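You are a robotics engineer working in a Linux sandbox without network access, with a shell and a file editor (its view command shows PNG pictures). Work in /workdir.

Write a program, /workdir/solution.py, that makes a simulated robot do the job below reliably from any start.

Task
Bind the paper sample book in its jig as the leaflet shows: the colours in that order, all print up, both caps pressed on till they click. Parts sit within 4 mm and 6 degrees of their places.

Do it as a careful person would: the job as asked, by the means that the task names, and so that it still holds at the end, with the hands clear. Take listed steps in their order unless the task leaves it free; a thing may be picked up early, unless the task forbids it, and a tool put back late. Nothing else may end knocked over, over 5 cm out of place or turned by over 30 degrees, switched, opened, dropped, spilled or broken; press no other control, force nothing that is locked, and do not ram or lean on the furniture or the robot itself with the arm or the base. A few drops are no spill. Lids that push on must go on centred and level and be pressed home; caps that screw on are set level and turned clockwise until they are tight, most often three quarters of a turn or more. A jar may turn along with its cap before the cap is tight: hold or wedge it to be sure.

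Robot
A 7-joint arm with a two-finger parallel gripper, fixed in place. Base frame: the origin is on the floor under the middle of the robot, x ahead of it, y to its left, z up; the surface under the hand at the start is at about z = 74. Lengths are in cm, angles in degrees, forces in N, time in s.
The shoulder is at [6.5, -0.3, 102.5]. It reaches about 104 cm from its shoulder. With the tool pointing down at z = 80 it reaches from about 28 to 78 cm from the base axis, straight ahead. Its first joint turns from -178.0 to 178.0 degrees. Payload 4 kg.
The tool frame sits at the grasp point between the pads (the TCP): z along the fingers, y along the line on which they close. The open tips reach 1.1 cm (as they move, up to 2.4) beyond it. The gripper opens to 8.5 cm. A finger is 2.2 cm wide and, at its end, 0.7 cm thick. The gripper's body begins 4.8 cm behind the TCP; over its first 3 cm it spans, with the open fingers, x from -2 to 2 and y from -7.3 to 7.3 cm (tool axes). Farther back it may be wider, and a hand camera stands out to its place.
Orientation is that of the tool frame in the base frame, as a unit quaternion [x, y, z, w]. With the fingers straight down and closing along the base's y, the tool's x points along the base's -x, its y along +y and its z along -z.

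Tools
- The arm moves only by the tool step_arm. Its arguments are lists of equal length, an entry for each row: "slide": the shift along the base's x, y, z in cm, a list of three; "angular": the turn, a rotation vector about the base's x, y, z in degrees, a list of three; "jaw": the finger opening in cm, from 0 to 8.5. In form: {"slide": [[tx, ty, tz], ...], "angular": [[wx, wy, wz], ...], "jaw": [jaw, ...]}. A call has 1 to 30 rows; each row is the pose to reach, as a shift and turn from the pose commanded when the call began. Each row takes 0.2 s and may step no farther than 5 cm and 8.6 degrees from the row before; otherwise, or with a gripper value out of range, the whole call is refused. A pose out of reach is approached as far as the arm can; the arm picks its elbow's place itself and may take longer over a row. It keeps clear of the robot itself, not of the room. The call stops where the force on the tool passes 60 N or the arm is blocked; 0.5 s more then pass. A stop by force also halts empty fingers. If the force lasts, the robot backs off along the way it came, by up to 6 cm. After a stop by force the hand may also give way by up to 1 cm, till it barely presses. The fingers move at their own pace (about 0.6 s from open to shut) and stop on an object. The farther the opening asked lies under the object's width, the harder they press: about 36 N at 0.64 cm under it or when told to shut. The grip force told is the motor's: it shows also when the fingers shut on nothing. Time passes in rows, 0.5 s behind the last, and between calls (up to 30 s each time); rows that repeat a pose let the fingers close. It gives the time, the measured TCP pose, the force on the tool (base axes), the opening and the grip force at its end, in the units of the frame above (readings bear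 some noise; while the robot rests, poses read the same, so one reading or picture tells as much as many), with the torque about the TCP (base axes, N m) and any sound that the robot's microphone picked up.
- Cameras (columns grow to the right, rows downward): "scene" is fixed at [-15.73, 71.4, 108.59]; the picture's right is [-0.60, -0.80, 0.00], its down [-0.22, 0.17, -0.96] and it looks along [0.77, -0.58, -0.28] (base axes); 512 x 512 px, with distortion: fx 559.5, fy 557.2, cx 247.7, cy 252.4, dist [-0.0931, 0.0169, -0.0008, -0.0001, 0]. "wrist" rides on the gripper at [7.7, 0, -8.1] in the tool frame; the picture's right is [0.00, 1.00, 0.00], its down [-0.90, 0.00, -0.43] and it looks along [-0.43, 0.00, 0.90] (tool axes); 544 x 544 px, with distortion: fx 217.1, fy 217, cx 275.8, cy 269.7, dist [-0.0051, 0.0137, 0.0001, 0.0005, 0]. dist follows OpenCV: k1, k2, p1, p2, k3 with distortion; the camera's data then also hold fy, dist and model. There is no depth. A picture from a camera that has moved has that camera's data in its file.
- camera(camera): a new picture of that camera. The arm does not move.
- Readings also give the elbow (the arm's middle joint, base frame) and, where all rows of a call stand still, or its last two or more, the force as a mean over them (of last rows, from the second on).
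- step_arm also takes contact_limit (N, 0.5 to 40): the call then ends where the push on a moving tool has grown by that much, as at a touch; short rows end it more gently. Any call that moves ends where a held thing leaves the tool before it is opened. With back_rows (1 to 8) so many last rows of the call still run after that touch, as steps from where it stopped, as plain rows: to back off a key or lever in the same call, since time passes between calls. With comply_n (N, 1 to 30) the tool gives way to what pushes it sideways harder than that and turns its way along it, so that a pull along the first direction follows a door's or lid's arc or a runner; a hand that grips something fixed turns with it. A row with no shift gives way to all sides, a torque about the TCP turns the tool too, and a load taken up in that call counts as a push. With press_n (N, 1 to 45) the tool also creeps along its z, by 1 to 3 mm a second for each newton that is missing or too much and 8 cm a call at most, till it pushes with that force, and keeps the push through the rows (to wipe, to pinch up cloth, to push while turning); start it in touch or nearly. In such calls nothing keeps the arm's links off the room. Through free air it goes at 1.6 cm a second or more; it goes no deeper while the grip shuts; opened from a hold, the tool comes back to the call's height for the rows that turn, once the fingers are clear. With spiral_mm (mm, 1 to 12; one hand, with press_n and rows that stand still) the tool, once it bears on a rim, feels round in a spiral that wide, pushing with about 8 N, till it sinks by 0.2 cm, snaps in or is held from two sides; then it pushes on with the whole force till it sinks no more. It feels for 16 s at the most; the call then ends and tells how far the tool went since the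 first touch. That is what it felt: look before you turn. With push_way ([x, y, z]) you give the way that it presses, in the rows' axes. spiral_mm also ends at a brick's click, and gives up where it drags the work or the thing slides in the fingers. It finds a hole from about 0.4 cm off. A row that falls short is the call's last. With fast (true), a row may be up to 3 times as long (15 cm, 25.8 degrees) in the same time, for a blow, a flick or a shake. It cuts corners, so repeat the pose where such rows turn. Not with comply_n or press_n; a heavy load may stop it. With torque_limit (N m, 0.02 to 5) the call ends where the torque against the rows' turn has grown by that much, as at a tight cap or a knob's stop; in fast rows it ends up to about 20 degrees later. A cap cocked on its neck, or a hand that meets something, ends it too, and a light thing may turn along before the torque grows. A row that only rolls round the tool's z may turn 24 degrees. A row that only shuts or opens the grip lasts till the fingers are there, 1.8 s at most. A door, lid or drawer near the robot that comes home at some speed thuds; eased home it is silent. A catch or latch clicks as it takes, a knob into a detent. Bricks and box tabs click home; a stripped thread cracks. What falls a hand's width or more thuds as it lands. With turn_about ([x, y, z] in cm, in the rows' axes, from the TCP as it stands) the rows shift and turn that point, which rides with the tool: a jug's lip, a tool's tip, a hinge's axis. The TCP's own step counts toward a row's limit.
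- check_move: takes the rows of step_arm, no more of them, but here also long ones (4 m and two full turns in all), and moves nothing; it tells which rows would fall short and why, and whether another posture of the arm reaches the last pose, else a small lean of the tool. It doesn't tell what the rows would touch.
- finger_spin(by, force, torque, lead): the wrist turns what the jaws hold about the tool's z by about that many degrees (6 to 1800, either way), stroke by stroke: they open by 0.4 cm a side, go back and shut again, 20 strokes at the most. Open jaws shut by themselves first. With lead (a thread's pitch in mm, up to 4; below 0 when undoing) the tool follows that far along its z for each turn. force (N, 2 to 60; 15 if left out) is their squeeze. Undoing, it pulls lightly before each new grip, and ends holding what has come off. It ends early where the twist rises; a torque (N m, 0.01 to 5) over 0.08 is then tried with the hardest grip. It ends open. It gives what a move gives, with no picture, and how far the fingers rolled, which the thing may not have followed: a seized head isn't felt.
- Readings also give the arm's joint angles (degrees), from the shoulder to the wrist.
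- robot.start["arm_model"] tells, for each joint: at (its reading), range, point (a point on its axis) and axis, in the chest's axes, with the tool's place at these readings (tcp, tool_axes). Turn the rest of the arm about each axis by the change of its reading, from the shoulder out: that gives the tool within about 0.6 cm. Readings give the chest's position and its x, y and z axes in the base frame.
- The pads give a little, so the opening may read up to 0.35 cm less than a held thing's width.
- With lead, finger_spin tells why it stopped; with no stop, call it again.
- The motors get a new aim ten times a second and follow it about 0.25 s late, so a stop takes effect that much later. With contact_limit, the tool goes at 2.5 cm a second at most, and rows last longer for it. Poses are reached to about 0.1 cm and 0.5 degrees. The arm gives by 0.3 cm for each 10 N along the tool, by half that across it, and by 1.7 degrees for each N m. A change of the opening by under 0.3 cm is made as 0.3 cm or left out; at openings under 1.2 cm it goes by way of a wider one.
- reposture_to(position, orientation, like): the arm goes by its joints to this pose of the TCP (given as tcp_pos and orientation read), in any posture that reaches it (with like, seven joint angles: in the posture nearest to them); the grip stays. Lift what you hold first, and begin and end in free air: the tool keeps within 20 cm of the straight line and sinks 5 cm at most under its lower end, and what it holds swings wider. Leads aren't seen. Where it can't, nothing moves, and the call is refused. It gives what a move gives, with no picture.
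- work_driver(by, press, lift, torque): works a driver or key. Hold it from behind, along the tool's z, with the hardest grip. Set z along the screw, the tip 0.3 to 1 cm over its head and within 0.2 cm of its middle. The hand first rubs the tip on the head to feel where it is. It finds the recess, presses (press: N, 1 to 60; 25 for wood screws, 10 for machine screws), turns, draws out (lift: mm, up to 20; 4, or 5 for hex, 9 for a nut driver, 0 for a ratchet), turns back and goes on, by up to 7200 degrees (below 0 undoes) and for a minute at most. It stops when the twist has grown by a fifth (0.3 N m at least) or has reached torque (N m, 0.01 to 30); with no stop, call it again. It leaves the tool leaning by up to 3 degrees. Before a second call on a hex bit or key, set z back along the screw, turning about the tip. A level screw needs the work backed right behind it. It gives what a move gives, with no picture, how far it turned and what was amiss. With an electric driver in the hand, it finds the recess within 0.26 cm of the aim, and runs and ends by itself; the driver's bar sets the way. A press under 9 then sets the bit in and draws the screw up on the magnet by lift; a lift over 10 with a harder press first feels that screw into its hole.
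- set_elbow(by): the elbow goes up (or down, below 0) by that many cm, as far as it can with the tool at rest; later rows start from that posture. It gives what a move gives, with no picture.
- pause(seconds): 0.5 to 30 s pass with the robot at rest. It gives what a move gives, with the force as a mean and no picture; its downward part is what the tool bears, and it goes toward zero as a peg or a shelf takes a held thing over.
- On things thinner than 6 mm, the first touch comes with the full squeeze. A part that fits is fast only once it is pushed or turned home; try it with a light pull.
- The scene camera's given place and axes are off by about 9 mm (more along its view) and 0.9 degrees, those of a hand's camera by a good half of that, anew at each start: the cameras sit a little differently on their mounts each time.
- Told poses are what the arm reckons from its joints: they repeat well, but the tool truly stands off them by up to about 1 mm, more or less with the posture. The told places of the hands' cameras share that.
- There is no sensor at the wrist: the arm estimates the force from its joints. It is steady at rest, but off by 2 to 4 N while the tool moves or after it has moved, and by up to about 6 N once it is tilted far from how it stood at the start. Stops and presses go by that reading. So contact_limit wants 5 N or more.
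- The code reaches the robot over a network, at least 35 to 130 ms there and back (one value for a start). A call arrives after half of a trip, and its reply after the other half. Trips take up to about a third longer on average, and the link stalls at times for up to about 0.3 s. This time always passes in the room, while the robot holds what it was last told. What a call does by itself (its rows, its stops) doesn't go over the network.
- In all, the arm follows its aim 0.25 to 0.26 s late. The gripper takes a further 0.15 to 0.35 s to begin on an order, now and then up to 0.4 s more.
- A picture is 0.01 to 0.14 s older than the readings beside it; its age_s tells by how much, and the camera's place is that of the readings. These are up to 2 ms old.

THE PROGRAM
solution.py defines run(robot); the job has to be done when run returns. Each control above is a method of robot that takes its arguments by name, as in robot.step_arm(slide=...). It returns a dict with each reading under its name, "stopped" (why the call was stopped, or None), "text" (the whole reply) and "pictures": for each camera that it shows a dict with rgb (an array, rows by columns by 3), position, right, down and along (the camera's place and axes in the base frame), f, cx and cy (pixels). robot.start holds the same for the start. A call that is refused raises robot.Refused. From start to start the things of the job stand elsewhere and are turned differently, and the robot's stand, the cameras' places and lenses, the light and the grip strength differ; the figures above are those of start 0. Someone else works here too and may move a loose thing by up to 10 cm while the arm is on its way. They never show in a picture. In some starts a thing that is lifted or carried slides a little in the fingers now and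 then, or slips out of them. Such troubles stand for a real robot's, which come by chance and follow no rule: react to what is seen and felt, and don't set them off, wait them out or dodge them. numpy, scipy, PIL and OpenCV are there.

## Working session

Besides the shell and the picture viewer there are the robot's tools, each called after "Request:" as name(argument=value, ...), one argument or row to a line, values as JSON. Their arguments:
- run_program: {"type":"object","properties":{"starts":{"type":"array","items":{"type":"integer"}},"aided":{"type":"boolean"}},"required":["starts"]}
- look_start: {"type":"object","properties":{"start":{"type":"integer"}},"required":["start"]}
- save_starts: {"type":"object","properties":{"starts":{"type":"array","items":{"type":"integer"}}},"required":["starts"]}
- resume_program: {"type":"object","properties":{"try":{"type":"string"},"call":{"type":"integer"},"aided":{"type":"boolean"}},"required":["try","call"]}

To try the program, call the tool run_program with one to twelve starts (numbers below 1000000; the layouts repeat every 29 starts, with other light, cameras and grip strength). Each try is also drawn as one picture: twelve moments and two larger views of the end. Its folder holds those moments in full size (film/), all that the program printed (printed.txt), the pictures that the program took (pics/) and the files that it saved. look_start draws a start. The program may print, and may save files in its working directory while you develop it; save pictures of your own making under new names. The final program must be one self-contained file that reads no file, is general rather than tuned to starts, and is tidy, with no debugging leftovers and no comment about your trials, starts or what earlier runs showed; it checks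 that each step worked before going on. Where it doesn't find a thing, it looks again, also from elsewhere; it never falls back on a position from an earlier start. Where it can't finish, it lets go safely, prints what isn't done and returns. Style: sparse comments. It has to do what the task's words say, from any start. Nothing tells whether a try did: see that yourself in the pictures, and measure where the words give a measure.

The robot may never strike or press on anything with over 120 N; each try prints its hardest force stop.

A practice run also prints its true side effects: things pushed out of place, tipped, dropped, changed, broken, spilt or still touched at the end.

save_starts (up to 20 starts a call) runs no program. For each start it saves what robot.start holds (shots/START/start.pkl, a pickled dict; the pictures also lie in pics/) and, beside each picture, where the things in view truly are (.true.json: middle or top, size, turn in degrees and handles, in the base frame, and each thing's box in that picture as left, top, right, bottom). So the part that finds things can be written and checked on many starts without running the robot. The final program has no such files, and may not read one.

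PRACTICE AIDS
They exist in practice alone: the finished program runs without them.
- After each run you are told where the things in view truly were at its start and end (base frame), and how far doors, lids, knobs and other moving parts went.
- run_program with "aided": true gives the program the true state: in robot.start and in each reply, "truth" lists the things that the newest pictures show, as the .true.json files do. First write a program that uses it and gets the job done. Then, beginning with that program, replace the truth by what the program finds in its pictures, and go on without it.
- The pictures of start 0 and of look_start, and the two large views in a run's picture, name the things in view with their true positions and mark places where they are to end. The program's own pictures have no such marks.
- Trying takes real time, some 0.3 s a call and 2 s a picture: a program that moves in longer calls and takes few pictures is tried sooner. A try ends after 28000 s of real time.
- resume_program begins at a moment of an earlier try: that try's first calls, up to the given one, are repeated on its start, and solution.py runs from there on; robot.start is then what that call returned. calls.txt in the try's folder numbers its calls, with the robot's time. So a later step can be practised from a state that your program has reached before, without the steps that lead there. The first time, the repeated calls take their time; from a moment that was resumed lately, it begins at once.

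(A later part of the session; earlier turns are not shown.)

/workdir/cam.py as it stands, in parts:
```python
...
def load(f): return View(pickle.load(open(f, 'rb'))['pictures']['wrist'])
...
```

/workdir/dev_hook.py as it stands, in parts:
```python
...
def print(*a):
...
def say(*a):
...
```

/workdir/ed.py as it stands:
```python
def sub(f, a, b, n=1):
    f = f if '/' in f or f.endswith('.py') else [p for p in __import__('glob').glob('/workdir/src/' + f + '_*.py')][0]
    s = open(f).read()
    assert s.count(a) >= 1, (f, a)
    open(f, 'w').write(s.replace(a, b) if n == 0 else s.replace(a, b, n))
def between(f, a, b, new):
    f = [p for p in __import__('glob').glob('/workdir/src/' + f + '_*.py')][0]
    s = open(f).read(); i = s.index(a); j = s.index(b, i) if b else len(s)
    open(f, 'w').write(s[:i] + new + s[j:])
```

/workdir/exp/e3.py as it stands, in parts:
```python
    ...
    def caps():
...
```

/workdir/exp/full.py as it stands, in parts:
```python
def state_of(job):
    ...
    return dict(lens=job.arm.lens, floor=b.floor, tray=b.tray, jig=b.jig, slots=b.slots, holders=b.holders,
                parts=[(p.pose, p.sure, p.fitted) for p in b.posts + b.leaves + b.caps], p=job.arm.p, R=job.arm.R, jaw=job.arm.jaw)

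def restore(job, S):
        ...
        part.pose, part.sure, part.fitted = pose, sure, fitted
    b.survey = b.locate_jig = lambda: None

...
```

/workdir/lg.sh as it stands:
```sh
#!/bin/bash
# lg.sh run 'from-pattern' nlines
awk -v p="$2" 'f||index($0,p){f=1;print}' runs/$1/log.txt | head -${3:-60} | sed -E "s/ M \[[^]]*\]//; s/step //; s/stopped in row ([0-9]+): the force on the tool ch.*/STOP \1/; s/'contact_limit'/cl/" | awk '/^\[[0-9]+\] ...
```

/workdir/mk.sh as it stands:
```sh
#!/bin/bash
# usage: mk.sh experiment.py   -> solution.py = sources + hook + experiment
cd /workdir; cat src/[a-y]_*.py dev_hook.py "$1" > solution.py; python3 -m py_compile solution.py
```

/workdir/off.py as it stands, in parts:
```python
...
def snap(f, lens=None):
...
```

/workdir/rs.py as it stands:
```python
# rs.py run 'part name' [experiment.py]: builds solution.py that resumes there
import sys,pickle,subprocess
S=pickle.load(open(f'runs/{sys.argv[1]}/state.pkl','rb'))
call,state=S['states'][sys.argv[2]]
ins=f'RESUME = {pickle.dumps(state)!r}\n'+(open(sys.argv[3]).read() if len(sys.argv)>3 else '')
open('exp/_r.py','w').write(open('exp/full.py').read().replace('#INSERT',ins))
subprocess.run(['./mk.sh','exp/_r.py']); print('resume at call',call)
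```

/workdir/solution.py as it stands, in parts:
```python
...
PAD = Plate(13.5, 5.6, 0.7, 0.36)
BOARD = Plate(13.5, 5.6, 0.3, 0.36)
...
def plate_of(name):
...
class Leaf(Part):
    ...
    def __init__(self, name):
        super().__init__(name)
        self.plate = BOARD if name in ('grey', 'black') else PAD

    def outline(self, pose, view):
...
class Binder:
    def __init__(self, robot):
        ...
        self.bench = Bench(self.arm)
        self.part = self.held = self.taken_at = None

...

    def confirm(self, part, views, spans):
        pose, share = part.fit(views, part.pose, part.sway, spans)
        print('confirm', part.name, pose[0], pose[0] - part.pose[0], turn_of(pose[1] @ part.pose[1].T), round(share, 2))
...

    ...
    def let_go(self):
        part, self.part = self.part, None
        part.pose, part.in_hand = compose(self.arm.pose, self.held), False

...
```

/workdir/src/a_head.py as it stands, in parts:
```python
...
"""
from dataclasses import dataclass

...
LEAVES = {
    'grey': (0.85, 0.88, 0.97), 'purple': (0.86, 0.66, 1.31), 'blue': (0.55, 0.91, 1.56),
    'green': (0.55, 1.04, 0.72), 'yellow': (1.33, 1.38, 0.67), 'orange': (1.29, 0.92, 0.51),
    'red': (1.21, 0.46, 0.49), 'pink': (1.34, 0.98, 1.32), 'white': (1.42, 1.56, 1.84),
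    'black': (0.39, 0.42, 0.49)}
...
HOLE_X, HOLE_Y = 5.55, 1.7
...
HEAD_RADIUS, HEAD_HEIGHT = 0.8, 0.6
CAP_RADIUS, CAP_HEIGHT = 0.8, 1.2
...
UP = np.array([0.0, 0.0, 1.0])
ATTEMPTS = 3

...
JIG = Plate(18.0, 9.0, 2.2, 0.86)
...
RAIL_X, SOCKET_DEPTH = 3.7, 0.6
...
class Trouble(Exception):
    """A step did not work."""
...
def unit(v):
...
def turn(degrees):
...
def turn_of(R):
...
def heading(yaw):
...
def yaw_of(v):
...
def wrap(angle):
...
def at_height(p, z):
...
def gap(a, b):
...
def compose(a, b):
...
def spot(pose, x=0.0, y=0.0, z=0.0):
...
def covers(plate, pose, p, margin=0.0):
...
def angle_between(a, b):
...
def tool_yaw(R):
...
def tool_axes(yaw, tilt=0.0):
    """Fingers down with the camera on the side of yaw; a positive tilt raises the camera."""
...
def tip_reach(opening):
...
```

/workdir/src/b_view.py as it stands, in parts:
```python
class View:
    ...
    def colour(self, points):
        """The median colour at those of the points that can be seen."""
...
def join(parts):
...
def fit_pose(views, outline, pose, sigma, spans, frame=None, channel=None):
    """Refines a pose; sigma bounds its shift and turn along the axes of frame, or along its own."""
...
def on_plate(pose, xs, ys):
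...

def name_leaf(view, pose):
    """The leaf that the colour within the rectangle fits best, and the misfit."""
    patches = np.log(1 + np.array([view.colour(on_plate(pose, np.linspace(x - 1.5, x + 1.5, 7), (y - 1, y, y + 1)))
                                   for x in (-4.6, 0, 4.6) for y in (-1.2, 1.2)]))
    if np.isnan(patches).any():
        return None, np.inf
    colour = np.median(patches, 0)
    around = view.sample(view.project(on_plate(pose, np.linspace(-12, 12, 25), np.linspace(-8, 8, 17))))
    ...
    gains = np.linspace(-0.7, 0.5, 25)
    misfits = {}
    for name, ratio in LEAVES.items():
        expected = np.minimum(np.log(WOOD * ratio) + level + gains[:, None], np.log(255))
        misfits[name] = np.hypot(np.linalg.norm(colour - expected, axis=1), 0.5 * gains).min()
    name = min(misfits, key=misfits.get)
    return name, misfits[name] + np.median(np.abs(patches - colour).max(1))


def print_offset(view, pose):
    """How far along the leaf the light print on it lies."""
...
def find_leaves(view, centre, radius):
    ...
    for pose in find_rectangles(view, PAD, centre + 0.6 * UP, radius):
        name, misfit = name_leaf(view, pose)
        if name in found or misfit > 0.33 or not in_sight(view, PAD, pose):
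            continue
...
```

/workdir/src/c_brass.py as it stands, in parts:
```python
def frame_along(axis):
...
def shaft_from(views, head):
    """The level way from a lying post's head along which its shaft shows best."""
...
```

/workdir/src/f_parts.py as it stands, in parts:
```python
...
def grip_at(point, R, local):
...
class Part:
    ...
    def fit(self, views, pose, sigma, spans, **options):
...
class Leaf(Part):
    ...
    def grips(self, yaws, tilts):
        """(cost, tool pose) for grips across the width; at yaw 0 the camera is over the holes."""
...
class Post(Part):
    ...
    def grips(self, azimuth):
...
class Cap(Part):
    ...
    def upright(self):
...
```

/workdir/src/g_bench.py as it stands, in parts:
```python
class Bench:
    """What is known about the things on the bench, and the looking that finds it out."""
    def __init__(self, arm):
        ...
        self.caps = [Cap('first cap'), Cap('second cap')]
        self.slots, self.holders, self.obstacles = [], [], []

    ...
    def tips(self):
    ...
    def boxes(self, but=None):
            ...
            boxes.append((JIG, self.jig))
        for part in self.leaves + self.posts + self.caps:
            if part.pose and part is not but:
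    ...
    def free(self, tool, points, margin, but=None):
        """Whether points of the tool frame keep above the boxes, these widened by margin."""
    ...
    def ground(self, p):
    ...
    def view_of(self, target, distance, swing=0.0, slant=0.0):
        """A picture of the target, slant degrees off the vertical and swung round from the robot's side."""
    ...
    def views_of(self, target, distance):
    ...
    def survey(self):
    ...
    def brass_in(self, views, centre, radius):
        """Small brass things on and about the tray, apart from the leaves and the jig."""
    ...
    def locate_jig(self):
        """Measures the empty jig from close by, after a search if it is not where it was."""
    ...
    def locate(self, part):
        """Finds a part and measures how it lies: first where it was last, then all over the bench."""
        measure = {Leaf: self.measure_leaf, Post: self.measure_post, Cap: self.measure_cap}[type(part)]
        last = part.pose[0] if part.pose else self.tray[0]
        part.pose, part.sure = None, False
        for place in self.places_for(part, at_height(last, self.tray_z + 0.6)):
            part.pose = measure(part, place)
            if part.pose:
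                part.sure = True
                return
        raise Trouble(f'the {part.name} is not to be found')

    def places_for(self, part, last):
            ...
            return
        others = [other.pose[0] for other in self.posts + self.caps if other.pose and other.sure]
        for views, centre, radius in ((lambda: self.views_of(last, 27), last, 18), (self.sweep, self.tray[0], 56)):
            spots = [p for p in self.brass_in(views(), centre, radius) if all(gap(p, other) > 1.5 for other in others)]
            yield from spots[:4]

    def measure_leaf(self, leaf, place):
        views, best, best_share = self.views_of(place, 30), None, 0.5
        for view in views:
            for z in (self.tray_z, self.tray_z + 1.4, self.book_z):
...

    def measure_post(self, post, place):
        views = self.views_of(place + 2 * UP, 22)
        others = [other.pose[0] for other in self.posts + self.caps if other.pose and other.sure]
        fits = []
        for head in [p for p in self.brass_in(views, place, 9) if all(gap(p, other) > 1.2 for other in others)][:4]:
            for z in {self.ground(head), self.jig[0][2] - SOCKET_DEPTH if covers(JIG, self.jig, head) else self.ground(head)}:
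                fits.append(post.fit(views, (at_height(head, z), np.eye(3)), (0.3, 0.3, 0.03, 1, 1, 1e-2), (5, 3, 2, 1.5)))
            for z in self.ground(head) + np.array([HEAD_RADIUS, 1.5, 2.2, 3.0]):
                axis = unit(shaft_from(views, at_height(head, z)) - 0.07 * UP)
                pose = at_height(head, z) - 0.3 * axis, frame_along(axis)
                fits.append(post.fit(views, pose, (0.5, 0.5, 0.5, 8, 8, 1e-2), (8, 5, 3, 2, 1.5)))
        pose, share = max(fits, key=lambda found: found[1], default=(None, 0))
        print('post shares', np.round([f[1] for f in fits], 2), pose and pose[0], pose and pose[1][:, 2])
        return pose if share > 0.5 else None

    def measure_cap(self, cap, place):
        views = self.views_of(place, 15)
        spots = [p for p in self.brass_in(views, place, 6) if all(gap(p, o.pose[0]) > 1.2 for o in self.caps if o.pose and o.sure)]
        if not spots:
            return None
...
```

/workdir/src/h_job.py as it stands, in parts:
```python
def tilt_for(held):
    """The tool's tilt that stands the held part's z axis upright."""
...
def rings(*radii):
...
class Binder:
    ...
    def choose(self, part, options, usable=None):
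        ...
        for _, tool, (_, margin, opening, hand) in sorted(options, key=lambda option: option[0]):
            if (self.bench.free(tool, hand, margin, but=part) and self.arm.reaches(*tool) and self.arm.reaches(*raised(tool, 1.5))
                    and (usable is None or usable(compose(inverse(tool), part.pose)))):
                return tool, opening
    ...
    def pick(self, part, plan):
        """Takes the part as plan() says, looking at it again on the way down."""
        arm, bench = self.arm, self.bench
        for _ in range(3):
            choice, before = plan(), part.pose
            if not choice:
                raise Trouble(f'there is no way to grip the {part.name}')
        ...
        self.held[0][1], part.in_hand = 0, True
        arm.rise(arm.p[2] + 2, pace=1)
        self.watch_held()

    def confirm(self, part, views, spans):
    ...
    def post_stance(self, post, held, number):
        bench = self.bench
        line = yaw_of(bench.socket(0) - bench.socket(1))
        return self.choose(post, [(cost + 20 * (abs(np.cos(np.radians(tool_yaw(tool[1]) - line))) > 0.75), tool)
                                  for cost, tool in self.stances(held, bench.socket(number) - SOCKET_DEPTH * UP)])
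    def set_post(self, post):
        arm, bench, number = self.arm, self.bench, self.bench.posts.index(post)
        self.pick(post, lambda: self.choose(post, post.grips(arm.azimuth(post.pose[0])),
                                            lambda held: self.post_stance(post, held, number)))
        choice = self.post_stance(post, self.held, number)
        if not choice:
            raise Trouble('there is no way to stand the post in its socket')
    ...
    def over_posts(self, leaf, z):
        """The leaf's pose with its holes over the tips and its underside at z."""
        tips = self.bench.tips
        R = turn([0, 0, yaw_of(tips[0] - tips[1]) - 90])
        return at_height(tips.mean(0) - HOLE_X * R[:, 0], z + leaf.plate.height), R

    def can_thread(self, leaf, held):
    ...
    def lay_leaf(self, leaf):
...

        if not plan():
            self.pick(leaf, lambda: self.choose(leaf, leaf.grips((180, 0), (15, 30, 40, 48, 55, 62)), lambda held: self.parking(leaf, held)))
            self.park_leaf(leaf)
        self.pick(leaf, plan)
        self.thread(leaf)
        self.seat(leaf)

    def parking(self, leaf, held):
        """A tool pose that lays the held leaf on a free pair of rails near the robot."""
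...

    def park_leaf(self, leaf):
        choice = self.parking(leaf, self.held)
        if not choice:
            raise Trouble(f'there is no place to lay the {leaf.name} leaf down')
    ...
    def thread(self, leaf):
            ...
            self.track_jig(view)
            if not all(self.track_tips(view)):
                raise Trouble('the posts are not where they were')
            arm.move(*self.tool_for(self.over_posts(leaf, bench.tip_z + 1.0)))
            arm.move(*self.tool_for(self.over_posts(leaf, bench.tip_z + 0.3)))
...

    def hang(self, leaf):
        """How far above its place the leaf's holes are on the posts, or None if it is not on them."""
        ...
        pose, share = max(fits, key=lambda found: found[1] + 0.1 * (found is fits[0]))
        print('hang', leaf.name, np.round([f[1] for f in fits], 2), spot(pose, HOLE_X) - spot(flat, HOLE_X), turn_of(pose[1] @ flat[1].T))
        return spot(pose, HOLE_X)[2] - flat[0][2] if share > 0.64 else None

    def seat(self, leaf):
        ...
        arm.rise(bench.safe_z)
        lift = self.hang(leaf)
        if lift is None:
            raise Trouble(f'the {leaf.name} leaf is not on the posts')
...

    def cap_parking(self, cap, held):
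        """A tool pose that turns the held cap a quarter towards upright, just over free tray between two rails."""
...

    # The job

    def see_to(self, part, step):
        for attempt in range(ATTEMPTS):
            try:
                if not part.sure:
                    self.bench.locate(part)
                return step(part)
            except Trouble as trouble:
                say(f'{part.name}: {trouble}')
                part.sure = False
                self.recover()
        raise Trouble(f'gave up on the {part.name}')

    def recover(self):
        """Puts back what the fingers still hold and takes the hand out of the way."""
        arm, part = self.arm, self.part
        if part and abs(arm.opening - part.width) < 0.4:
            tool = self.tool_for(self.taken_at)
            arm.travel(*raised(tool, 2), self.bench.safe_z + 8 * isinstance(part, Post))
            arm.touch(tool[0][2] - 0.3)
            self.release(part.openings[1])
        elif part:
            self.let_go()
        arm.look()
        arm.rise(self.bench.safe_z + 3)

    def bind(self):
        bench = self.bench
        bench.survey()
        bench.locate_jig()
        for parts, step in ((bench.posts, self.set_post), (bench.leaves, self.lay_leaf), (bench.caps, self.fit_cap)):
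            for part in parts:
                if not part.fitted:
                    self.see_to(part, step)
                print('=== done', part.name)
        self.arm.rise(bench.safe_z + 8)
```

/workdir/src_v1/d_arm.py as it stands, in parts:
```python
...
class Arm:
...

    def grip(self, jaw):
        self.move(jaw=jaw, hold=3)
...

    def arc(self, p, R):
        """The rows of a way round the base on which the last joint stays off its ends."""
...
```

```bash
cd /workdir && cp -r src src_v2 && cat > /tmp/e1.py <<'E'
import sys; sys.path.insert(0,'/workdir')
from ed import *
sub('a','ATTEMPTS = 3','ATTEMPTS = 4')
# colour naming with partly hidden leaves
sub('b',"""    if np.isnan(patches).any():
        return None, np.inf
""","""    patches = patches[~np.isnan(patches[:, 0])]
    if len(patches) < 2:
        return None, np.inf
""")
# posts: the nearest good fit; swap with a twin
between('g','    def measure_post(','    def measure_cap(','''    def measure_post(self, post, place):
        views = self.views_of(place + 2 * UP, 22)
        fits = []
        for head in sorted(self.unclaimed(self.brass_in(views, place, 9))[:4], key=lambda p: gap(p, place)):
            socket = self.jig[0][2] - SOCKET_DEPTH if covers(JIG, self.jig, head) else self.ground(head)
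            for z in {self.ground(head), socket}:
                fits.append(post.fit(views, (at_height(head, z), np.eye(3)), (0.3, 0.3, 0.03, 1, 1, 1e-2), (5, 3, 2, 1.5)))
            for z in self.ground(head) + np.array([HEAD_RADIUS, 1.5, 2.2, 3.0]):
                axis = unit(shaft_from(views, at_height(head, z)) - 0.07 * UP)
                pose = at_height(head, z) - 0.3 * axis, frame_along(axis)
                fits.append(post.fit(views, pose, (0.5, 0.5, 0.5, 8, 8, 1e-2), (8, 5, 3, 2, 1.5)))
            if max(share for _, share in fits) > 0.75:
                break
        pose, share = max(fits, key=lambda found: found[1], default=(None, 0))
        print('post shares', np.round([f[1] for f in fits], 2), pose and pose[0], pose and pose[1][:, 2])
        return pose if share > 0.6 else None

''')
sub('g',"""        spots = [p for p in self.brass_in(views, place, 6) if all(gap(p, o.pose[0]) > 1.2 for o in self.caps if o.pose and o.sure)]
""","""        spots = self.unclaimed(self.brass_in(views, place, 6))
""")
sub('g',"""        others = [other.pose[0] for other in self.posts + self.caps if other.pose and other.sure]
        for views, centre, radius in ((lambda: self.views_of(last, 27), last, 18), (self.sweep, self.tray[0], 56)):
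            spots = [p for p in self.brass_in(views(), centre, radius) if all(gap(p, other) > 1.5 for other in others)]
            yield from spots[:4]
""","""        for views, centre, radius in ((lambda: self.views_of(last, 27), last, 18), (self.sweep, self.tray[0], 56)):
            yield from self.unclaimed(self.brass_in(views(), centre, radius))[:4]

    def unclaimed(self, places):
        known = [part.pose[0] for part in self.posts + self.caps if part.pose and part.sure]
        return [p for p in places if all(gap(p, other) > 1.2 for other in known)]
""")
sub('g',"""        last = part.pose[0] if part.pose else self.tray[0]
        part.pose, part.sure = None, False
        for place in self.places_for(part, at_height(last, self.tray_z + 0.6)):
            part.pose = measure(part, place)
            if part.pose:
                part.sure = True
                return
        raise""","""        last, part.pose, part.sure = part.pose, None, False
        for place in self.places_for(part, at_height((last or self.tray)[0], self.tray_z + 0.6)):
            pose = measure(part, place)
            if pose:
                for twin in self.posts + self.caps:
                    if type(twin) is type(part) and twin.pose and gap(twin.pose[0], pose[0]) < 1.2:
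                        twin.pose = last
                part.pose, part.sure = pose, True
                return
        raise""")
# handling
sub('h',"""            if (self.bench.free(tool, hand, margin, but=part) and self.arm.reaches(*tool) and self.arm.reaches(*raised(tool, 1.5))
                    and (usable""","""            above = self.arm.drawn_in(at_height(tool[0], self.bench.safe_z + 1), tool[1]), tool[1]
            if (self.bench.free(tool, hand, margin, but=part) and all(self.arm.reaches(*pose) for pose in (tool, raised(tool, 1.5), above))
                    and (usable""")
sub('h',"""        arm.rise(arm.p[2] + 2, pace=1)
        self.watch_held()
""","""        arm.rise(arm.p[2] + 2, pace=1)
""")
sub('h',"""            self.park_leaf(leaf)
        self.pick(leaf, plan)
        self.thread(leaf)
        self.seat(leaf)
""","""            self.park_leaf(leaf)
        self.pick(leaf, plan)
        self.watch_held()
        self.thread(leaf)
        self.seat(leaf)
""")
sub('h',"""    def park_leaf(self, leaf):
""","""    def park_leaf(self, leaf):
        self.watch_held()
""")
between('h','    def cap_parking(','    # The job','''    def cap_parking(self, cap, held, leans):
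        """A tool pose that sets the held cap down between two rails, its axis at one of the leans from upright."""
        arm, bench = self.arm, self.bench
        options = []
        for tilt in [tilt for tilt in wrap(tilt_for(held) + np.array(leans)) if -40 < tilt < 65]:
            for p, R in bench.slots:
                for yaw in yaw_of(R[:, 0]) + np.arange(0, 360, 45):
                    tool = grip_at(at_height(p, bench.tray_z), tool_axes(yaw, tilt), held[0])
                    corner = min(spot(tool, x, 0, tip_reach(cap.width))[2] for x in (-1.1, 1.1))
                    dome_outward = max(tool[1] @ held[1][:, 2] @ heading(arm.azimuth(p)), 0)
                    cost = abs(gap(p, arm.kinematics.shoulder) - 55) / 10 + abs(wrap(yaw - arm.azimuth(p))) / 90 + 2 * dome_outward
                    options.append((cost, raised(tool, max(bench.tray_z - corner, CAP_RADIUS - 0.2) + 0.1)))
        return self.choose(cap, options)

    def restage_cap(self, cap):
        """Turns the cap a quarter towards upright or, where the hand cannot, takes it to a better place."""
        arm, bench = self.arm, self.bench

        def plan(tilts, leans):
            return self.choose(cap, cap.grips(arm.azimuth(cap.pose[0]), tilts), lambda held: self.cap_parking(cap, held, leans))

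        lean = 90 * round(angle_between(cap.pose[1][:, 2], UP) / 90)
        way = (55, -35, 60, -30), (lean - 90, 90 - lean)
        if not lean or not plan(*way):
            way = (0, 12, 24, 36, 48, 60, -15, -30), (lean, -lean)
        self.pick(cap, lambda: plan(*way))
        choice = self.cap_parking(cap, self.held, way[1])
        if not choice:
            raise Trouble('there is no place to set the cap down')
        arm.travel(*raised(choice[0], 1.5), bench.safe_z + 1)
        arm.touch(choice[0][0][2] - 0.4)
        self.release(choice[1])
        bench.locate(cap)

    def fit_cap(self, cap):
        arm, bench, number = self.arm, self.bench, self.bench.caps.index(cap)

        def plan():
            return self.choose(cap, cap.grips(arm.azimuth(cap.pose[0]), (0, 12, 24, 36, 48)),
                               lambda held: self.cap_stance(cap, held, number))

        if not self.on_post(cap):
            for _ in range(5):
                if cap.upright and plan():
                    break
                self.restage_cap(cap)
            self.pick(cap, plan)
            self.watch_held()
            self.put_on(cap, number)
        self.press_home(cap)

    def on_post(self, cap):
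        """Whether the cap, last seen at its post, sits on it."""
        tip = self.bench.tips[self.bench.caps.index(cap)]
        return np.linalg.norm(cap.pose[0] - tip) < 0.8

    def put_on(self, cap, number):
        """Slips the held cap over the end of the post and lets go of it."""
        arm, bench = self.arm, self.bench
        choice = self.cap_stance(cap, self.held, number)
        if not choice:
            raise Trouble('there is no way to bring the cap to its post')
        yaw, opening = tool_yaw(choice[0][1]), choice[1]
        for attempt, offset in enumerate([np.zeros(3)] + rings(0.12)):
            tool = self.upright_at(bench.tips[number] + 1.6 * UP - 1.2 * heading(yaw), yaw)
            if attempt:
                arm.rise(tool[0][2], pace=1)
                arm.move(*tool)
            else:
                arm.travel(*tool, bench.safe_z + 1)
            view = arm.look()
            self.watch_held(view)
            (tip, _), share = fit_pose([view], stub_outline, (bench.tips[number] - 0.2 * UP, np.eye(3)),
                                       (0.15, 0.15, 1e-3, 1e-2, 1e-2, 1e-2), (4, 2, 1.5), channel=brass_channel)
            print('stub', tip - bench.tips[number], share)
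            tip = at_height(tip, bench.tip_z) if share > 0.5 else bench.tips[number]
            arm.move(*self.upright_at(tip + 1.4 * UP, yaw))
            arm.settle(*self.upright_at(tip + offset + (CAP_HEIGHT / 2 + 0.3) * UP, yaw), self.held[0])
            arm.touch(arm.p[2] - 1.4, pace=0.15, force=9)
            print('cap on', compose(arm.pose, self.held)[0] - tip)
            if compose(arm.pose, self.held)[0][2] < bench.tip_z + 0.3:
                break
        else:
            raise Trouble('the cap does not go over the post')
        self.release(opening)
        cap.pose = tip, np.eye(3)
        self.confirm(cap, [arm.look()], (4, 2, 1.5))

    def press_home(self, cap):
        arm, bench = self.arm, self.bench
        arm.clicked = False
        top = self.push_down(at_height(cap.pose[0], bench.tip_z + 1.2), range(0, 360, 30), cap, bench.tip_z)
        print('cap top', top - bench.tip_z, arm.clicked)
        for force in (20, 30, 40, 40):
            if not arm.clicked:
                arm.touch(arm.p[2] - 3.5, pace=0.15, force=force)
                print('pressed', force, arm.clicked, arm.pose[0])
        arm.rise(bench.safe_z + 1, pace=1)
        if not arm.clicked:
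            raise Trouble('the cap does not click')
        cap.fitted = True

''')
between('h','    # The job',None,'''    # The job

    def see_to(self, part):
        if not part.sure and not self.in_place(part):
            self.bench.locate(part)
        {Post: self.set_post, Leaf: self.lay_leaf, Cap: self.fit_cap}[type(part)](part)

    def in_place(self, part):
        """Whether a leaf or cap that was lost from the hand near the posts has come to sit on them."""
        bench = self.bench
        if isinstance(part, Post) or not part.pose or gap(part.pose[0], bench.jig[0]) > 10:
            return False
        if isinstance(part, Leaf):
            lift = self.hang(part, bench.view_of(self.over_posts(part, bench.book_z)[0], 22))
            pose = None if lift is None else self.over_posts(part, bench.book_z + lift)
        else:
            tip = bench.tips[bench.caps.index(part)]
            pose, share = part.fit(bench.views_of(tip, 15), (tip, np.eye(3)), (0.1, 0.1, 0.2, 3, 3, 1e-2), (4, 2, 1.5))
            print('cap in place', pose[0] - tip, share)
            pose = pose if share > 0.65 else None
        part.pose = pose or part.pose
        return pose is not None

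    def recover(self):
        """Puts back what the fingers still hold and takes the hand out of the way."""
        arm, part = self.arm, self.part
        try:
            if part:
                arm.move(hold=2)
            if part and abs(arm.opening - part.width) < 0.4:
                tool = self.tool_for(self.taken_at)
                arm.travel(*raised(tool, 2), self.bench.safe_z + 8 * isinstance(part, Post))
                arm.touch(tool[0][2] - 0.3)
                self.release(part.openings[1])
        except Trouble:
            pass
        if self.part:
            self.let_go()
            arm.grip(part.openings[1])
        arm.look()
        arm.withdraw(self.bench.safe_z + 1)

    def bind(self):
        bench = self.bench
        bench.survey()
        bench.locate_jig()
        failures = dict.fromkeys(bench.parts, 0)
        while part := next((part for part in bench.parts if not part.fitted), None):
            try:
                self.see_to(part)
                print('=== done', part.name)
            except Trouble as trouble:
                say(f'{part.name}: {trouble}')
                part.sure = False
                failures[part] += 1
                self.recover()
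                if failures[part] == ATTEMPTS:
                    raise
        self.arm.withdraw(bench.safe_z + 8)
''')
sub('g',"""        self.slots, self.holders""","""        self.parts = self.posts + self.leaves + self.caps
        self.slots, self.holders""")
sub('g',"for part in self.leaves + self.posts + self.caps:","for part in self.parts:")
sub('d',"""    def arc(self""","""    def withdraw(self, z):
        \"\"\"Goes up to z; where a joint's end is in the way, by the joints to a plain posture above.\"\"\"
        try:
            self.rise(z)
        except Trouble:
            azimuth = np.clip(self.azimuth(self.p), -60, 90)
            p = at_height(self.kinematics.shoulder + 50 * heading(azimuth), z + 15)
            self.reading = self.robot.reposture_to(position=p.tolist(), like=[float(azimuth), 25, 0, 80, 0, 75, 0],
                                                   orientation=Rotation.from_matrix(tool_axes(azimuth)).as_quat().tolist())
            self.p, self.R = self.pose

    def arc(self""")
# leaves already on the posts; colour check
sub('h',"""        if not plan():
            self.pick(leaf, lambda""","""        if gap(spot(leaf.pose, HOLE_X), self.bench.tips.mean(0)) < 0.4 and leaf.pose[0][2] < self.bench.tip_z:
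            return self.seat(leaf)
        if not plan():
            self.pick(leaf, lambda""")
sub('h',"def hang(self, leaf):","def hang(self, leaf, view):")
sub('h',"""        arm, bench = self.arm, self.bench
        flat = self.over_posts(leaf, bench.book_z)
        view, fits = arm.look(), []
""","""        bench = self.bench
        flat, fits = self.over_posts(leaf, bench.book_z), []
""")
sub('h',"""turn_of(pose[1] @ flat[1].T))
        return spot(pose, HOLE_X)[2] - flat[0][2] if share > 0.64 else None""","""turn_of(pose[1] @ flat[1].T), name_leaf(view, pose))
        return spot(pose, HOLE_X)[2] - flat[0][2] if share > 0.64 and name_leaf(view, pose)[0] == leaf.name else None""")
sub('h',"lift = self.hang(leaf)\n","lift = self.hang(leaf, arm.look())\n")
sub('h',"""            if not all(self.track_tips(view)):
                raise Trouble('the posts are not where they were')
""","""            shown = self.track_tips(view)
            if not all(shown) and leaf is bench.leaves[0]:
                for post, seen in zip(bench.posts, shown):
                    post.fitted = post.sure = seen
                raise Trouble('the posts are not where they were')
""")
sub('h',"""        arm, bench, number = self.arm, self.bench, self.bench.posts.index(post)
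        self.pick(post""","""        arm, bench, number = self.arm, self.bench, self.bench.posts.index(post)
        if post.standing and np.linalg.norm(post.pose[0] + SOCKET_DEPTH * UP - bench.socket(number)) < 0.3:
            post.fitted = True
            return
        self.pick(post""")
E
python3 /tmp/e1.py && cat > t13.py <<'E'
exec(open('off.py').read())
import re,sys
for run in sys.argv[1:]:
    S=pickle.load(open(f'runs/{run}/state.pkl','rb')); n=None; out=[]
    b=Bench(None); b.floor,b.jig=S['floor'],S['jig']
    for part,(pose,_,_) in zip(b.parts,S['parts']): part.pose=pose
    L={l.name:l for l in b.leaves}
    for line in open(f'runs/{run}/log.txt'):
        m=re.match(r'\[\d+\] snap (\d+)',line)
        if m: n=int(m[1])
        if line.startswith('hang'):
            name=line.split()[1]; v=snap(f'runs/{run}/snap_{n:03d}.pkl',S['lens']); r=name_leaf(v,L[name].pose)
            out.append(f"{name}{'' if r[0]==name else '!='+str(r[0])}:{r[1]:.2f}")
    print(run,*out)
E
python3 t13.py 015_start0 015_start5 015_start8
```

```text
015_start0 grey:0.19 purple:0.18 blue:0.21 green:0.18 yellow:0.19 orange:0.17 red:0.24 pink:0.18 white!=grey:0.20 black:0.27
015_start5 grey:0.16 purple:0.15 blue:0.18 green:0.19 yellow:0.39 orange:0.34 red:0.21 pink:0.17 white:0.20 black:0.20
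015_start8 grey:0.13 purple:0.12 blue:0.16 green:0.11 yellow:0.20 orange:0.20 red:0.15 pink:0.08 white:0.12 black:0.20
```

```bash
cd /workdir && cat > /tmp/e2.py <<'E'
import sys; sys.path.insert(0,'/workdir')
from ed import *
sub('b','''def name_leaf(view, pose):
    """The leaf that the colour within the rectangle fits best, and the misfit."""''','''def colour_misfits(view, pose):
    """How badly the colour within a leaf's rectangle fits each of the leaves, by name."""''')
sub('b',"        return None, np.inf\n","        return dict.fromkeys(LEAVES, np.inf)\n")
sub('b',"""    misfits = {}
""","""    misfits, patchiness = {}, np.median(np.abs(patches - colour).max(1))
""")
sub('b',"""0.5 * gains).min()
    name = min(misfits, key=misfits.get)
    return name, misfits[name] + np.median(np.abs(patches - colour).max(1))
""","""0.5 * gains).min() + patchiness
    return misfits
""")
sub('b',"        name, misfit = name_leaf(view, pose)\n","        name, misfit = min(colour_misfits(view, pose).items(), key=lambda item: item[1])\n")
sub('h',"""turn_of(pose[1] @ flat[1].T), name_leaf(view, pose))
        return spot(pose, HOLE_X)[2] - flat[0][2] if share > 0.64 and name_leaf(view, pose)[0] == leaf.name else None""","""turn_of(pose[1] @ flat[1].T))
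        misfits = colour_misfits(view, pose)
        beneath = [misfits[other.name] for other in bench.leaves if other.fitted][-1:]
        if share < 0.64 or any(misfit < misfits[leaf.name] for misfit in beneath):
            return None
        return spot(pose, HOLE_X)[2] - flat[0][2]""")
sub('h',"""            shown = self.track_tips(view)
            if not all(shown) and leaf is bench.leaves[0]:
                for post, seen in zip(bench.posts, shown):
                    post.fitted = post.sure = seen
                raise Trouble('the posts are not where they were')
""","""            if not all(self.track_tips(view)) and attempt > 1:
                raise Trouble('the posts are not where they were')
""")
sub('h',"""        arm.clicked = False
        top = self.push_down""","""        top = self.push_down""")
sub('h',"""            self.watch_held()
            self.put_on(cap, number)""","""            self.watch_held()
            arm.clicked = False
            self.put_on(cap, number)""")
sub('h',"""        if not part.sure and not self.in_place(part):
            self.bench""","""        if not part.sure:
            self.bench""")
between('h','    def recover(self):',None,'''    def clear_hand(self):
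        """Puts back what the fingers still hold and takes the hand out of the way."""
        arm, part = self.arm, self.part
        with suppress(Trouble):
            if part:
                arm.move(hold=2)
            if part and abs(arm.opening - part.width) < 0.4:
                tool = self.tool_for(self.taken_at)
                arm.travel(*raised(tool, 2), self.bench.safe_z + 8 * isinstance(part, Post))
                arm.touch(tool[0][2] - 0.3)
                self.release(part.openings[1])
        if self.part:
            self.let_go()
            arm.grip(part.openings[1])
        arm.withdraw(self.bench.safe_z + 1)

    def recover(self, part):
        """After a mishap the part has to be found anew, and so have posts that nothing holds yet."""
        bench = self.bench
        self.clear_hand()
        part.sure = self.in_place(part)
        if not bench.leaves[0].fitted and not part.sure:
            for post in bench.posts:
                post.fitted = post.sure = False

    def bind(self):
        bench = self.bench
        bench.survey()
        bench.locate_jig()
        failures, troubled = dict.fromkeys(bench.parts, 0), None
        while part := next((part for part in bench.parts if not part.fitted), None):
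            try:
                if troubled:
                    self.recover(part)
                else:
                    self.see_to(part)
                    print('=== done', part.name)
                troubled = False
            except Trouble as trouble:
                say(f'{part.name}: {trouble}')
                failures[part], troubled = failures[part] + 1, True
                if failures[part] == ATTEMPTS:
                    raise
        self.arm.withdraw(bench.safe_z + 8)
''')
sub('h',"dict.fromkeys(bench.parts, 0), None","dict.fromkeys(bench.parts, 0), False")
sub('a',"from dataclasses","from contextlib import suppress\nfrom dataclasses")
sub('a','ATTEMPTS = 4','ATTEMPTS = 5')
sub('/workdir/t13.py',"r=name_leaf(v,L[name].pose)","m=colour_misfits(v,L[name].pose); i=list(LEAVES).index(name); prev=list(LEAVES)[i-1]; nxt=list(LEAVES)[(i+1)%10]")
sub('/workdir/t13.py',"""f"{name}{'' if r[0]==name else '!='+str(r[0])}:{r[1]:.2f}\"""","""f"{name}:{m[name]:.2f}/{m[prev]:.2f}/{m[nxt]:.2f}\"""")
E
python3 /tmp/e2.py && python3 t13.py 015_start0 015_start5 015_start8; ./mk.sh exp/full.py; cat > su.sh <<'E'
#!/bin/bash
# su.sh 016 : one summary per run
for d in /workdir/runs/$1_*; do echo "## $(basename $d) calls $(wc -l < $d/calls.txt)"; grep -hE '^(first|second|grey|purple|blue|green|yellow|orange|red|pink|white|black)[a-z ]*: |^FAILED|^finished|Error' $d/printed.txt | cut -c1-150; done
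E
chmod +x su.sh
```

```text
015_start0 grey:0.19/0.27/0.42 purple:0.18/0.50/0.57 blue:0.21/0.70/0.81 green:0.18/0.68/0.86 yellow:0.19/0.78/0.23 orange:0.17/0.42/0.50 red:0.24/0.71/0.86 pink:0.18/0.44/0.41 white:0.22/0.22/0.83 black:0.27/1.80/0.87
015_start5 grey:0.16/0.47/0.52 purple:0.15/0.51/0.66 blue:0.18/0.71/0.81 green:0.19/0.84/0.85 yellow:0.39/1.04/0.44 orange:0.34/0.59/0.74 red:0.21/0.69/0.91 pink:0.17/0.56/0.45 white:0.20/0.30/1.12 black:0.20/1.64/0.71
015_start8 grey:0.13/0.36/0.46 purple:0.12/0.45/0.58 blue:0.16/0.68/0.78 green:0.11/0.75/0.79 yellow:0.20/0.85/0.30 orange:0.20/0.45/0.64 red:0.15/0.63/0.81 pink:0.08/0.55/0.33 white:0.12/0.29/1.08 black:0.20/1.56/0.66
```

```bash
cd /workdir && cat > t13.py <<'E'
exec(open('off.py').read())
import re,sys
def tint(view,pose): return np.log(1+view.colour(on_plate(pose,np.linspace(-6,4.5,22),np.linspace(-2.4,2.4,9))))
def dist(a,b): d=a-b; return np.linalg.norm(d-0.6*d.mean())
for run in sys.argv[1:]:
    S=pickle.load(open(f'runs/{run}/state.pkl','rb')); n=None; out=[]; T={}; H={}; Z={}
    b=Bench(None)
    for part,(pose,_,_) in zip(b.parts,S['parts']): part.pose=pose
    L={l.name:l for l in b.leaves}
    for line in open(f'runs/{run}/log.txt'):
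        m=re.match(r'\[\d+\] snap (\d+)',line)
        if m: n=int(m[1])
        w=line.split()
        if line.startswith('confirm') and w[1] in L:
            st=S['states'][w[1]][1]; pose=st['parts'][2+list(L).index(w[1])][0]
            v=snap(f'runs/{run}/snap_{n:03d}.pkl',S['lens'])
            if w[1] not in T: T[w[1]]=tint(v,pose)
        if line.startswith('hang'):
            name=w[1]; v=snap(f'runs/{run}/snap_{n:03d}.pkl',S['lens']); H[name]=tint(v,L[name].pose); Z[name]=re.findall(r'\[([^]]*)\]',line)[1].split()[2]
    N=list(L)
    print(run,*[f'{k}:{dist(H[k],T[k]):.2f}/{dist(H[k],T[N[i-1]]):.2f}/{dist(H[k],T[N[(i+1)%10]]):.2f}' for i,k in enumerate(N)]); print(*Z.values())
E
python3 t13.py 015_start0 015_start5 015_start8
```

```text
015_start0 grey:0.03/0.45/0.43 purple:0.08/0.40/0.60 blue:0.01/0.58/0.74 green:0.11/0.70/0.87 yellow:0.04/0.91/0.40 orange:0.16/0.31/0.61 red:0.05/0.54/0.74 pink:0.16/0.84/0.31 white:0.05/0.37/0.80 black:0.11/0.96/0.53
-0.01 -0.02 -0.05 -0.02 -0.01 -0.04 -0.09 -0.01 -0.04 -0.09
015_start5 grey:0.06/0.57/0.47 purple:0.12/0.39/0.59 blue:0.05/0.58/0.73 green:0.06/0.73/0.85 yellow:0.02/0.86/0.33 orange:0.06/0.29/0.61 red:0.08/0.55/0.76 pink:0.14/0.87/0.29 white:0.02/0.37/0.85 black:0.01/0.87/0.50
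-0. -0.09 -0.05 -0.03 -0.15 -0.11 -0.16 -0.11 -0.1 -0.16
015_start8 grey:0.02/0.54/0.48 purple:0.23/0.40/0.61 blue:0.02/0.60/0.72 green:0.06/0.73/0.85 yellow:0.05/0.88/0.36 orange:0.10/0.28/0.62 red:0.06/0.54/0.75 pink:0.17/0.86/0.28 white:0.06/0.34/0.82 black:0.01/0.87/0.52
-0.17 -0.09 -0.1 -0.12 -0.11 -0.15 -0.15 -0.15 -0.18 -0.17
```

```bash
cd /workdir && cp src_v2/b_view.py src/b_view.py && cat > /tmp/e3.py <<'E'
import sys; sys.path.insert(0,'/workdir')
from ed import *
sub('b','''def print_offset(''','''def tint_of(view, pose):
    return np.log(1 + view.colour(on_plate(pose, np.linspace(-6, 4.5, 22), np.linspace(-2.4, 2.4, 9))))


def tint_distance(a, b):
    return np.linalg.norm(a - b - 0.6 * np.mean(a - b))


def print_offset(''')
sub('h',"""        misfits = colour_misfits(view, pose)
        beneath = [misfits[other.name] for other in bench.leaves if other.fitted][-1:]
        if share < 0.64 or any(misfit < misfits[leaf.name] for misfit in beneath):
            return None
        return spot(pose, HOLE_X)[2] - flat[0][2]""","""        uppermost = [leaf] + [other for other in bench.leaves if other.fitted][-1:]
        shown = min(uppermost, key=lambda other: tint_distance(tint_of(view, pose), other.tint))
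        return spot(pose, HOLE_X)[2] - flat[0][2] if share > 0.64 and shown is leaf else None""")
sub('h',"""    def confirm(self, part, views, spans):
        pose, share = part.fit(views, part.pose, part.sway, spans)""","""    def confirm(self, part, spans):
        \"\"\"Measures the part in a new picture.\"\"\"
        view = self.arm.look()
        pose, share = part.fit([view], part.pose, part.sway, spans)""")
sub('h',"""        part.pose = pose

    def watch""","""        part.pose = pose
        if isinstance(part, Leaf):
            part.tint = tint_of(view, pose)

    def watch""")
sub('h',", [arm.look()], (",", (",0)
sub('f',"        self.plate = BOARD if name in ('grey', 'black') else PAD\n","        self.plate, self.tint = plate_of(name), None\n")
sub('h',"if isinstance(part, Post) or not part.pose or gap(part.pose[0], bench.jig[0]) > 10:","if isinstance(part, Post) or part is not self.last_held or gap(part.pose[0], bench.jig[0]) > 10:")
sub('h',"self.part = self.held = self.taken_at = None","self.part = self.last_held = self.held = self.taken_at = None")
sub('h',"""        part, self.part = self.part, None
        part.pose,""","""        part, self.last_held, self.part = self.part, self.part, None
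        part.pose,""")
sub('/workdir/exp/full.py',"p=job.arm.p,","tints=[l.tint for l in b.leaves], p=job.arm.p,")
sub('/workdir/exp/full.py',"    b.survey =","    for l, t in zip(b.leaves, S.get('tints', [np.zeros(3)] * 10)): l.tint = t\n    b.survey =")
E
python3 /tmp/e3.py; python3 rs.py 015_start5 'second cap'; cp solution.py /tmp/s5.py; python3 rs.py 015_start8 'first cap'; cp solution.py /tmp/s8.py; cp /tmp/s5.py solution.py
```

```text
resume at call 497
resume at call 428
```

Request:
resume_program(
  try="015_start5",
  call=497,
  aided=true,
)

```text
start 5: the program ran to its end; ended at 843 s after 103 calls; force stops 0; side effects: none; picture: runs/016_start5/film.png
truly, at the start (base frame, cm): binding jig middle [57.9, 38.7, 76.3], turned -151.0 degrees; grey punched board middle [30.5, 39.7, 76.0], turned -45.0 degrees; purple sample pad middle [74.7, 8.9, 76.2], turned -45.0 degrees; blue sample pad middle [32.6, 64.4, 76.2], turned -45.0 degrees; green sample pad middle [70.1, 26.9, 76.2], turned -45.0 degrees; yellow sample pad middle [19.2, 51.0, 76.2], turned -45.0 degrees; orange sample pad middle [63.4, 20.2, 76.2], turned -45.0 degrees; red sample pad middle [37.2, 46.4, 76.2], turned -45.0 degrees; pink sample pad middle [81.4, 15.6, 76.2], turned -45.0 degrees; white sample pad middle [25.9, 57.7, 76.2], turned -45.0 degrees; black title board middle [43.9, 53.1, 76.0], turned -45.0 degrees; brass binding post middle [55.2, 14.2, 79.0], turned -45.0 degrees; brass binding post middle [59.5, 10.0, 79.0], turned -45.0 degrees; brass post cap middle [61.5, -2.7, 74.8], turned 121.0 degrees; brass post cap middle [34.3, 23.8, 74.6], turned -106.0 degrees; sample book board middle [50.3, 33.3, 74.9], turned -45.0 degrees
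truly, at the end (base frame, cm): binding jig middle [57.9, 38.7, 76.3], turned -151.0 degrees; grey punched board middle [58.0, 38.6, 77.5], turned -149.0 degrees; purple sample pad middle [58.0, 38.6, 78.0], turned -149.0 degrees; blue sample pad middle [58.1, 38.6, 78.7], turned -149.0 degrees; green sample pad middle [58.1, 38.6, 79.4], turned -149.0 degrees; yellow sample pad middle [58.1, 38.6, 80.1], turned -149.0 degrees; orange sample pad middle [58.1, 38.6, 80.8], turned -149.0 degrees; red sample pad middle [58.1, 38.6, 81.5], turned -149.0 degrees; pink sample pad middle [58.2, 38.6, 82.2], turned -149.0 degrees; white sample pad middle [58.1, 38.6, 82.9], turned -149.0 degrees; black title board middle [58.2, 38.6, 83.4], turned -149.0 degrees; brass post cap middle [62.0, 42.9, 84.3], turned 26.0 degrees; brass post cap middle [63.7, 40.0, 84.3], turned 49.0 degrees; sample book leaflet middle [69.7, 59.6, 87.3], turned -42.0 degrees; sample book board middle [50.3, 33.3, 74.9], turned -45.0 degrees
finished
```

```bash
cd /workdir && ./lg.sh 016_start5 'begin second cap' 200 200 | grep -v '^\[[0-9]*\]  ' | grep -v '^s[0-9]* \[' | tail -32; cat > t14.py <<'E'
exec(open('off.py').read())
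import sys
# offsets of the bound parts in the jig's frame, at the last picture that shows them (or up to snap n)
def offsets(run,upto=9999):
    T={}
    for f in sorted(glob.glob(f'runs/{run}/snap_*.pkl'))[:upto]:
        for t in pickle.load(open(f,'rb')).get('truth') or []: T[t['name']]=t
    S=pickle.load(open(f'runs/{run}/state.pkl','rb')); J=S['jig']; j=T['binding jig']; R=turn([0,0,j['yaw']]); out=[]
    for k,t in T.items():
        if ('pad' in k or 'board' in k) and 'book' not in k:
            d=(np.array(t['centre'])-j['centre'])@R; out.append((t['centre'][2],f"{k[:3]}({d[0]:+.2f},{d[1]:+.2f},{wrap(t['yaw']-j['yaw']):+.0f})"))
    return f"jigyaw est-true {wrap(yaw_of(J[1][:,0])-j['yaw']+180):+.1f} "+' '.join(s for _,s in sorted(out))
if __name__=='__main__':
  for a in sys.argv[1:]:
    r,*n=a.split(':'); print(a,offsets(r,*map(int,n)))
E
python3 t14.py 015_start5:100 015_start5 015_start0:108 015_start0 015_start8 014_start3 014_start0 014_start8
```

```text
=== begin second cap 0
s3 cap shares [0.94 0.95 0.33 0.41 0.53 0.5  0.57 0.57 0.44 0.5  0.49 0.47 0.46 0.48] [34.33 23.76 74.75] [ 0.   -0.01 -1.  ]
bore [np.float32(0.44245058), 0.15] True [34.33 23.76 74.65] [ 0. -0. -1.] 0.9416666666666667
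s4 confirm second cap [34.33 23.78 74.65] [0.   0.02 0.  ] [-0.62 -0.31 -0.  ] 0.72
s5 confirm second cap [34.32 23.82 74.66] [-0.01  0.04  0.  ] [-0.37 -0.07 -0.  ] 0.85
[19] {cl: 8} 709.6 [34.62, 22.77, 76.78] yaw 99.9 tilt 54.2 F [1.2, -1.5, 2.5] w 2.36 0.0 STOP 6
[26] {cl: 6} 725.8 [39.3, 46.41, 77.85] yaw -0.0 tilt -34.9 F [-0.1, -0.1, 3.5] w 1.48 42.0  
s8 cap shares [0.52 0.52 0.79 0.59 0.52 0.54 0.45 0.46 0.81 0.38 0.52 0.59 0.47 0.52] [37.36 46.46 75.99] [-1.    0.03  0.06]
s9 bore [np.float64(0.1), np.float32(0.77538824)] True [37.36 46.46 76.01] [-1.    0.02  0.  ] 0.8125
s10 confirm second cap [37.36 46.43 76.02] [-0.   -0.04  0.  ] [0.02 1.01 0.37] 1.0
s11 confirm second cap [37.37 46.46 76.1 ] [0.02 0.03 0.08] [0.02 0.52 0.48] 0.98
[52] {cl: 8} 765.5 [36.25, 46.54, 77.86] yaw -0.4 tilt 53.6 F [2.4, 1.5, 0.7] w 3.25 0.1  
[58] {cl: 6} 777.6 [38.98, 46.38, 77.84] yaw -0.1 tilt -34.8 F [0.1, 0.9, 2.5] w 1.56 41.5  
s14 cap shares [0.86 0.86 0.52 0.57 0.72 0.63 0.61 0.61 0.6  0.42 0.78 0.43 0.55 0.56] [37.18 46.32 75.89] [-0.01 -0.02  1.  ]
bore [np.float32(-0.32767248), 0.15] True [37.2  46.31 75.82] [ 0. -0.  1.] 0.9083333333333333
s15 confirm second cap [37.18 46.32 75.82] [-0.02  0.01 -0.  ] [-0.01 -0.06 -0.  ] 0.9
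s16 confirm second cap [37.17 46.33 75.82] [-0.01  0.01  0.  ] [0.11 0.09 0.  ] 0.88
[80] {cl: 8} 809.9 [36.97, 46.1, 77.88] yaw 56.1 tilt 0.0 F [1.7, 2.7, 1.5] w 3.16 0.2  
s17 held second cap [0.31 0.07 2.05] [-0.01  0.07  0.  ] [ 0.   -0.12  0.  ] 0.87
s18 held second cap [0.31 0.08 2.05] [-0.01  0.    0.  ] [ 0.   -0.12  0.  ] 0.87
stub [-0.01  0.03 -0.2 ] 0.7586206896551724
[93] {cl: 9} 826.0 [63.58, 39.68, 86.45] yaw 79.6 tilt 0.3 F [-0.4, 2.8, 5.1] w 1.56 42.3  
cap on [ 0.09  0.07 -0.01]
s19 confirm second cap [63.64 39.94 84.4 ] [ 0.01  0.04 -0.  ] [ 0.06 -0.15  0.  ] 0.9
[100] {cl: 10} 836.6 [63.69, 40.04, 87.35] yaw 29.9 tilt 0.2 F [-1.2, 1.8, 6.4] w 0.0 32.4  
cap top 0.4945371478405889 False
[101] {cl: 20} 840.4 [63.92, 40.18, 87.29] yaw 29.8 tilt 1.1 F [0.3, 1.8, 2.9] w 0.0 28.8 STOP 16
pressed 20 True [63.92 40.18 87.29]
=== done second cap
finished
lens [-0.07  0.37 -0.49  0.1  -0.05  0.46 -0.14 -0.01 -0.41] floor 74.00546285215941
015_start5:100 jigyaw est-true -0.5 gre(-0.04,+0.14,+0) pur(-0.04,+0.14,+0) blu(-0.04,+0.14,+0) gre(-0.04,+0.14,+0) yel(-0.04,+0.14,+0) ora(-0.04,+0.14,+0) red(-0.04,+0.14,+0) pin(-0.04,+0.14,+1) whi(-0.04,+0.14,+0) bla(-0.04,+0.14,+0)
015_start5 jigyaw est-true +0.5 gre(+0.05,+0.09,+1) pur(+0.05,+0.09,+1) blu(+0.05,+0.09,+1) gre(-0.04,+0.14,+2) yel(-0.04,+0.14,+2) ora(+0.01,+0.22,+2) red(+0.01,+0.22,+2) pin(+0.01,+0.22,+2) whi(-0.04,+0.14,+1) bla(-0.04,+0.14,+1)
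015_start0:108 jigyaw est-true -0.2 gre(+0.01,-0.10,-1) pur(+0.01,-0.10,-1) blu(+0.01,-0.10,-1) gre(+0.01,-0.10,-1) yel(-0.08,-0.21,-1) ora(-0.09,-0.11,-1) red(-0.09,-0.11,-1) pin(-0.09,-0.11,-1) whi(+0.00,+0.00,-1) bla(+0.01,-0.10,+0)
015_start0 jigyaw est-true -0.2 gre(-0.09,-0.11,-1) pur(+0.00,+0.00,-1) blu(-0.09,-0.11,-1) gre(-0.10,-0.01,-1) yel(-0.09,-0.11,-1) ora(-0.10,-0.01,-1) red(-0.10,-0.01,-1) pin(-0.10,-0.01,-1) whi(-0.10,-0.01,-1) bla(-0.10,-0.01,-1)
015_start8 jigyaw est-true -0.4 gre(+0.00,+0.14,+1) pur(-0.07,+0.07,+0) blu(+0.07,+0.07,+0) gre(+0.00,+0.00,-1) yel(-0.07,+0.07,+0) ora(-0.07,+0.07,+0) red(-0.07,+0.07,+0) pin(-0.07,+0.07,+0) whi(+0.00,+0.00,+0) bla(-0.07,+0.07,+0)
014_start3 jigyaw est-true +0.3 gre(-0.06,-0.08,+0) pur(+0.00,+0.00,+0) blu(+0.00,+0.00,+0) gre(-0.06,-0.08,+0) yel(+0.00,+0.00,+1) ora(+0.00,+0.00,+1) red(+0.00,+0.00,+0) pin(+0.00,+0.00,+1) whi(-0.06,-0.08,+0) bla(-0.08,+0.06,+0)
014_start0 jigyaw est-true -0.3 gre(+0.02,-0.20,-1) pur(+0.02,-0.20,-1) blu(-0.08,-0.21,-1) gre(+0.02,-0.20,-1) yel(-0.08,-0.21,-1) ora(-0.09,-0.11,-1) red(-0.08,-0.21,-1) pin(-0.09,-0.11,-1) whi(+0.03,-0.30,-2) bla(+0.04,-0.40,-2)
014_start8 jigyaw est-true -0.3 gre(-0.00,-0.14,-1) pur(-0.07,-0.07,-1) blu(-0.00,-0.14,-2) gre(+0.06,-0.21,-2) yel(-0.08,-0.21,-2) ora(-0.00,-0.14,-2) red(-0.00,-0.14,-1) pin(+0.07,-0.07,-1) whi(-0.00,-0.14,-1) bla(-0.00,-0.14,-1)
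```

```bash
cd /workdir && cat > /tmp/e4.py <<'E'
import sys; sys.path.insert(0,'/workdir')
from ed import *
sub('h',"""        tips = self.bench.tips
        R = turn([0, 0, yaw_of(tips[0] - tips[1]) - 90])
""","""        tips = self.bench.tips
        yaw = yaw_of(tips[0] - tips[1]) - 90
        R = turn([0, 0, yaw + np.clip(wrap(yaw_of(self.bench.jig[1][:, 0]) - yaw), -1.5, 1.5)])
""")
sub('h','''"""The leaf's pose with its holes over the tips and its underside at z."""''','''"""The leaf's pose with its holes over the tips and its underside at z, as square to the jig as they allow."""''')
sub('d',"""    def grip(self""","""    def press(self, force):
        \"\"\"Pushes down on what the tool touches. The way slants inward, as the loaded arm gives outward.\"\"\"
        self.move(self.p - 3.5 * UP - 0.4 * heading(self.azimuth(self.p)), pace=0.15, contact_limit=force)

    def grip(self""")
sub('h',"arm.touch(arm.p[2] - 3.5, pace=0.15, force=force)","arm.press(force)")
E
python3 /tmp/e4.py; python3 rs.py 015_start8 'first cap'
```

```text
resume at call 428
```

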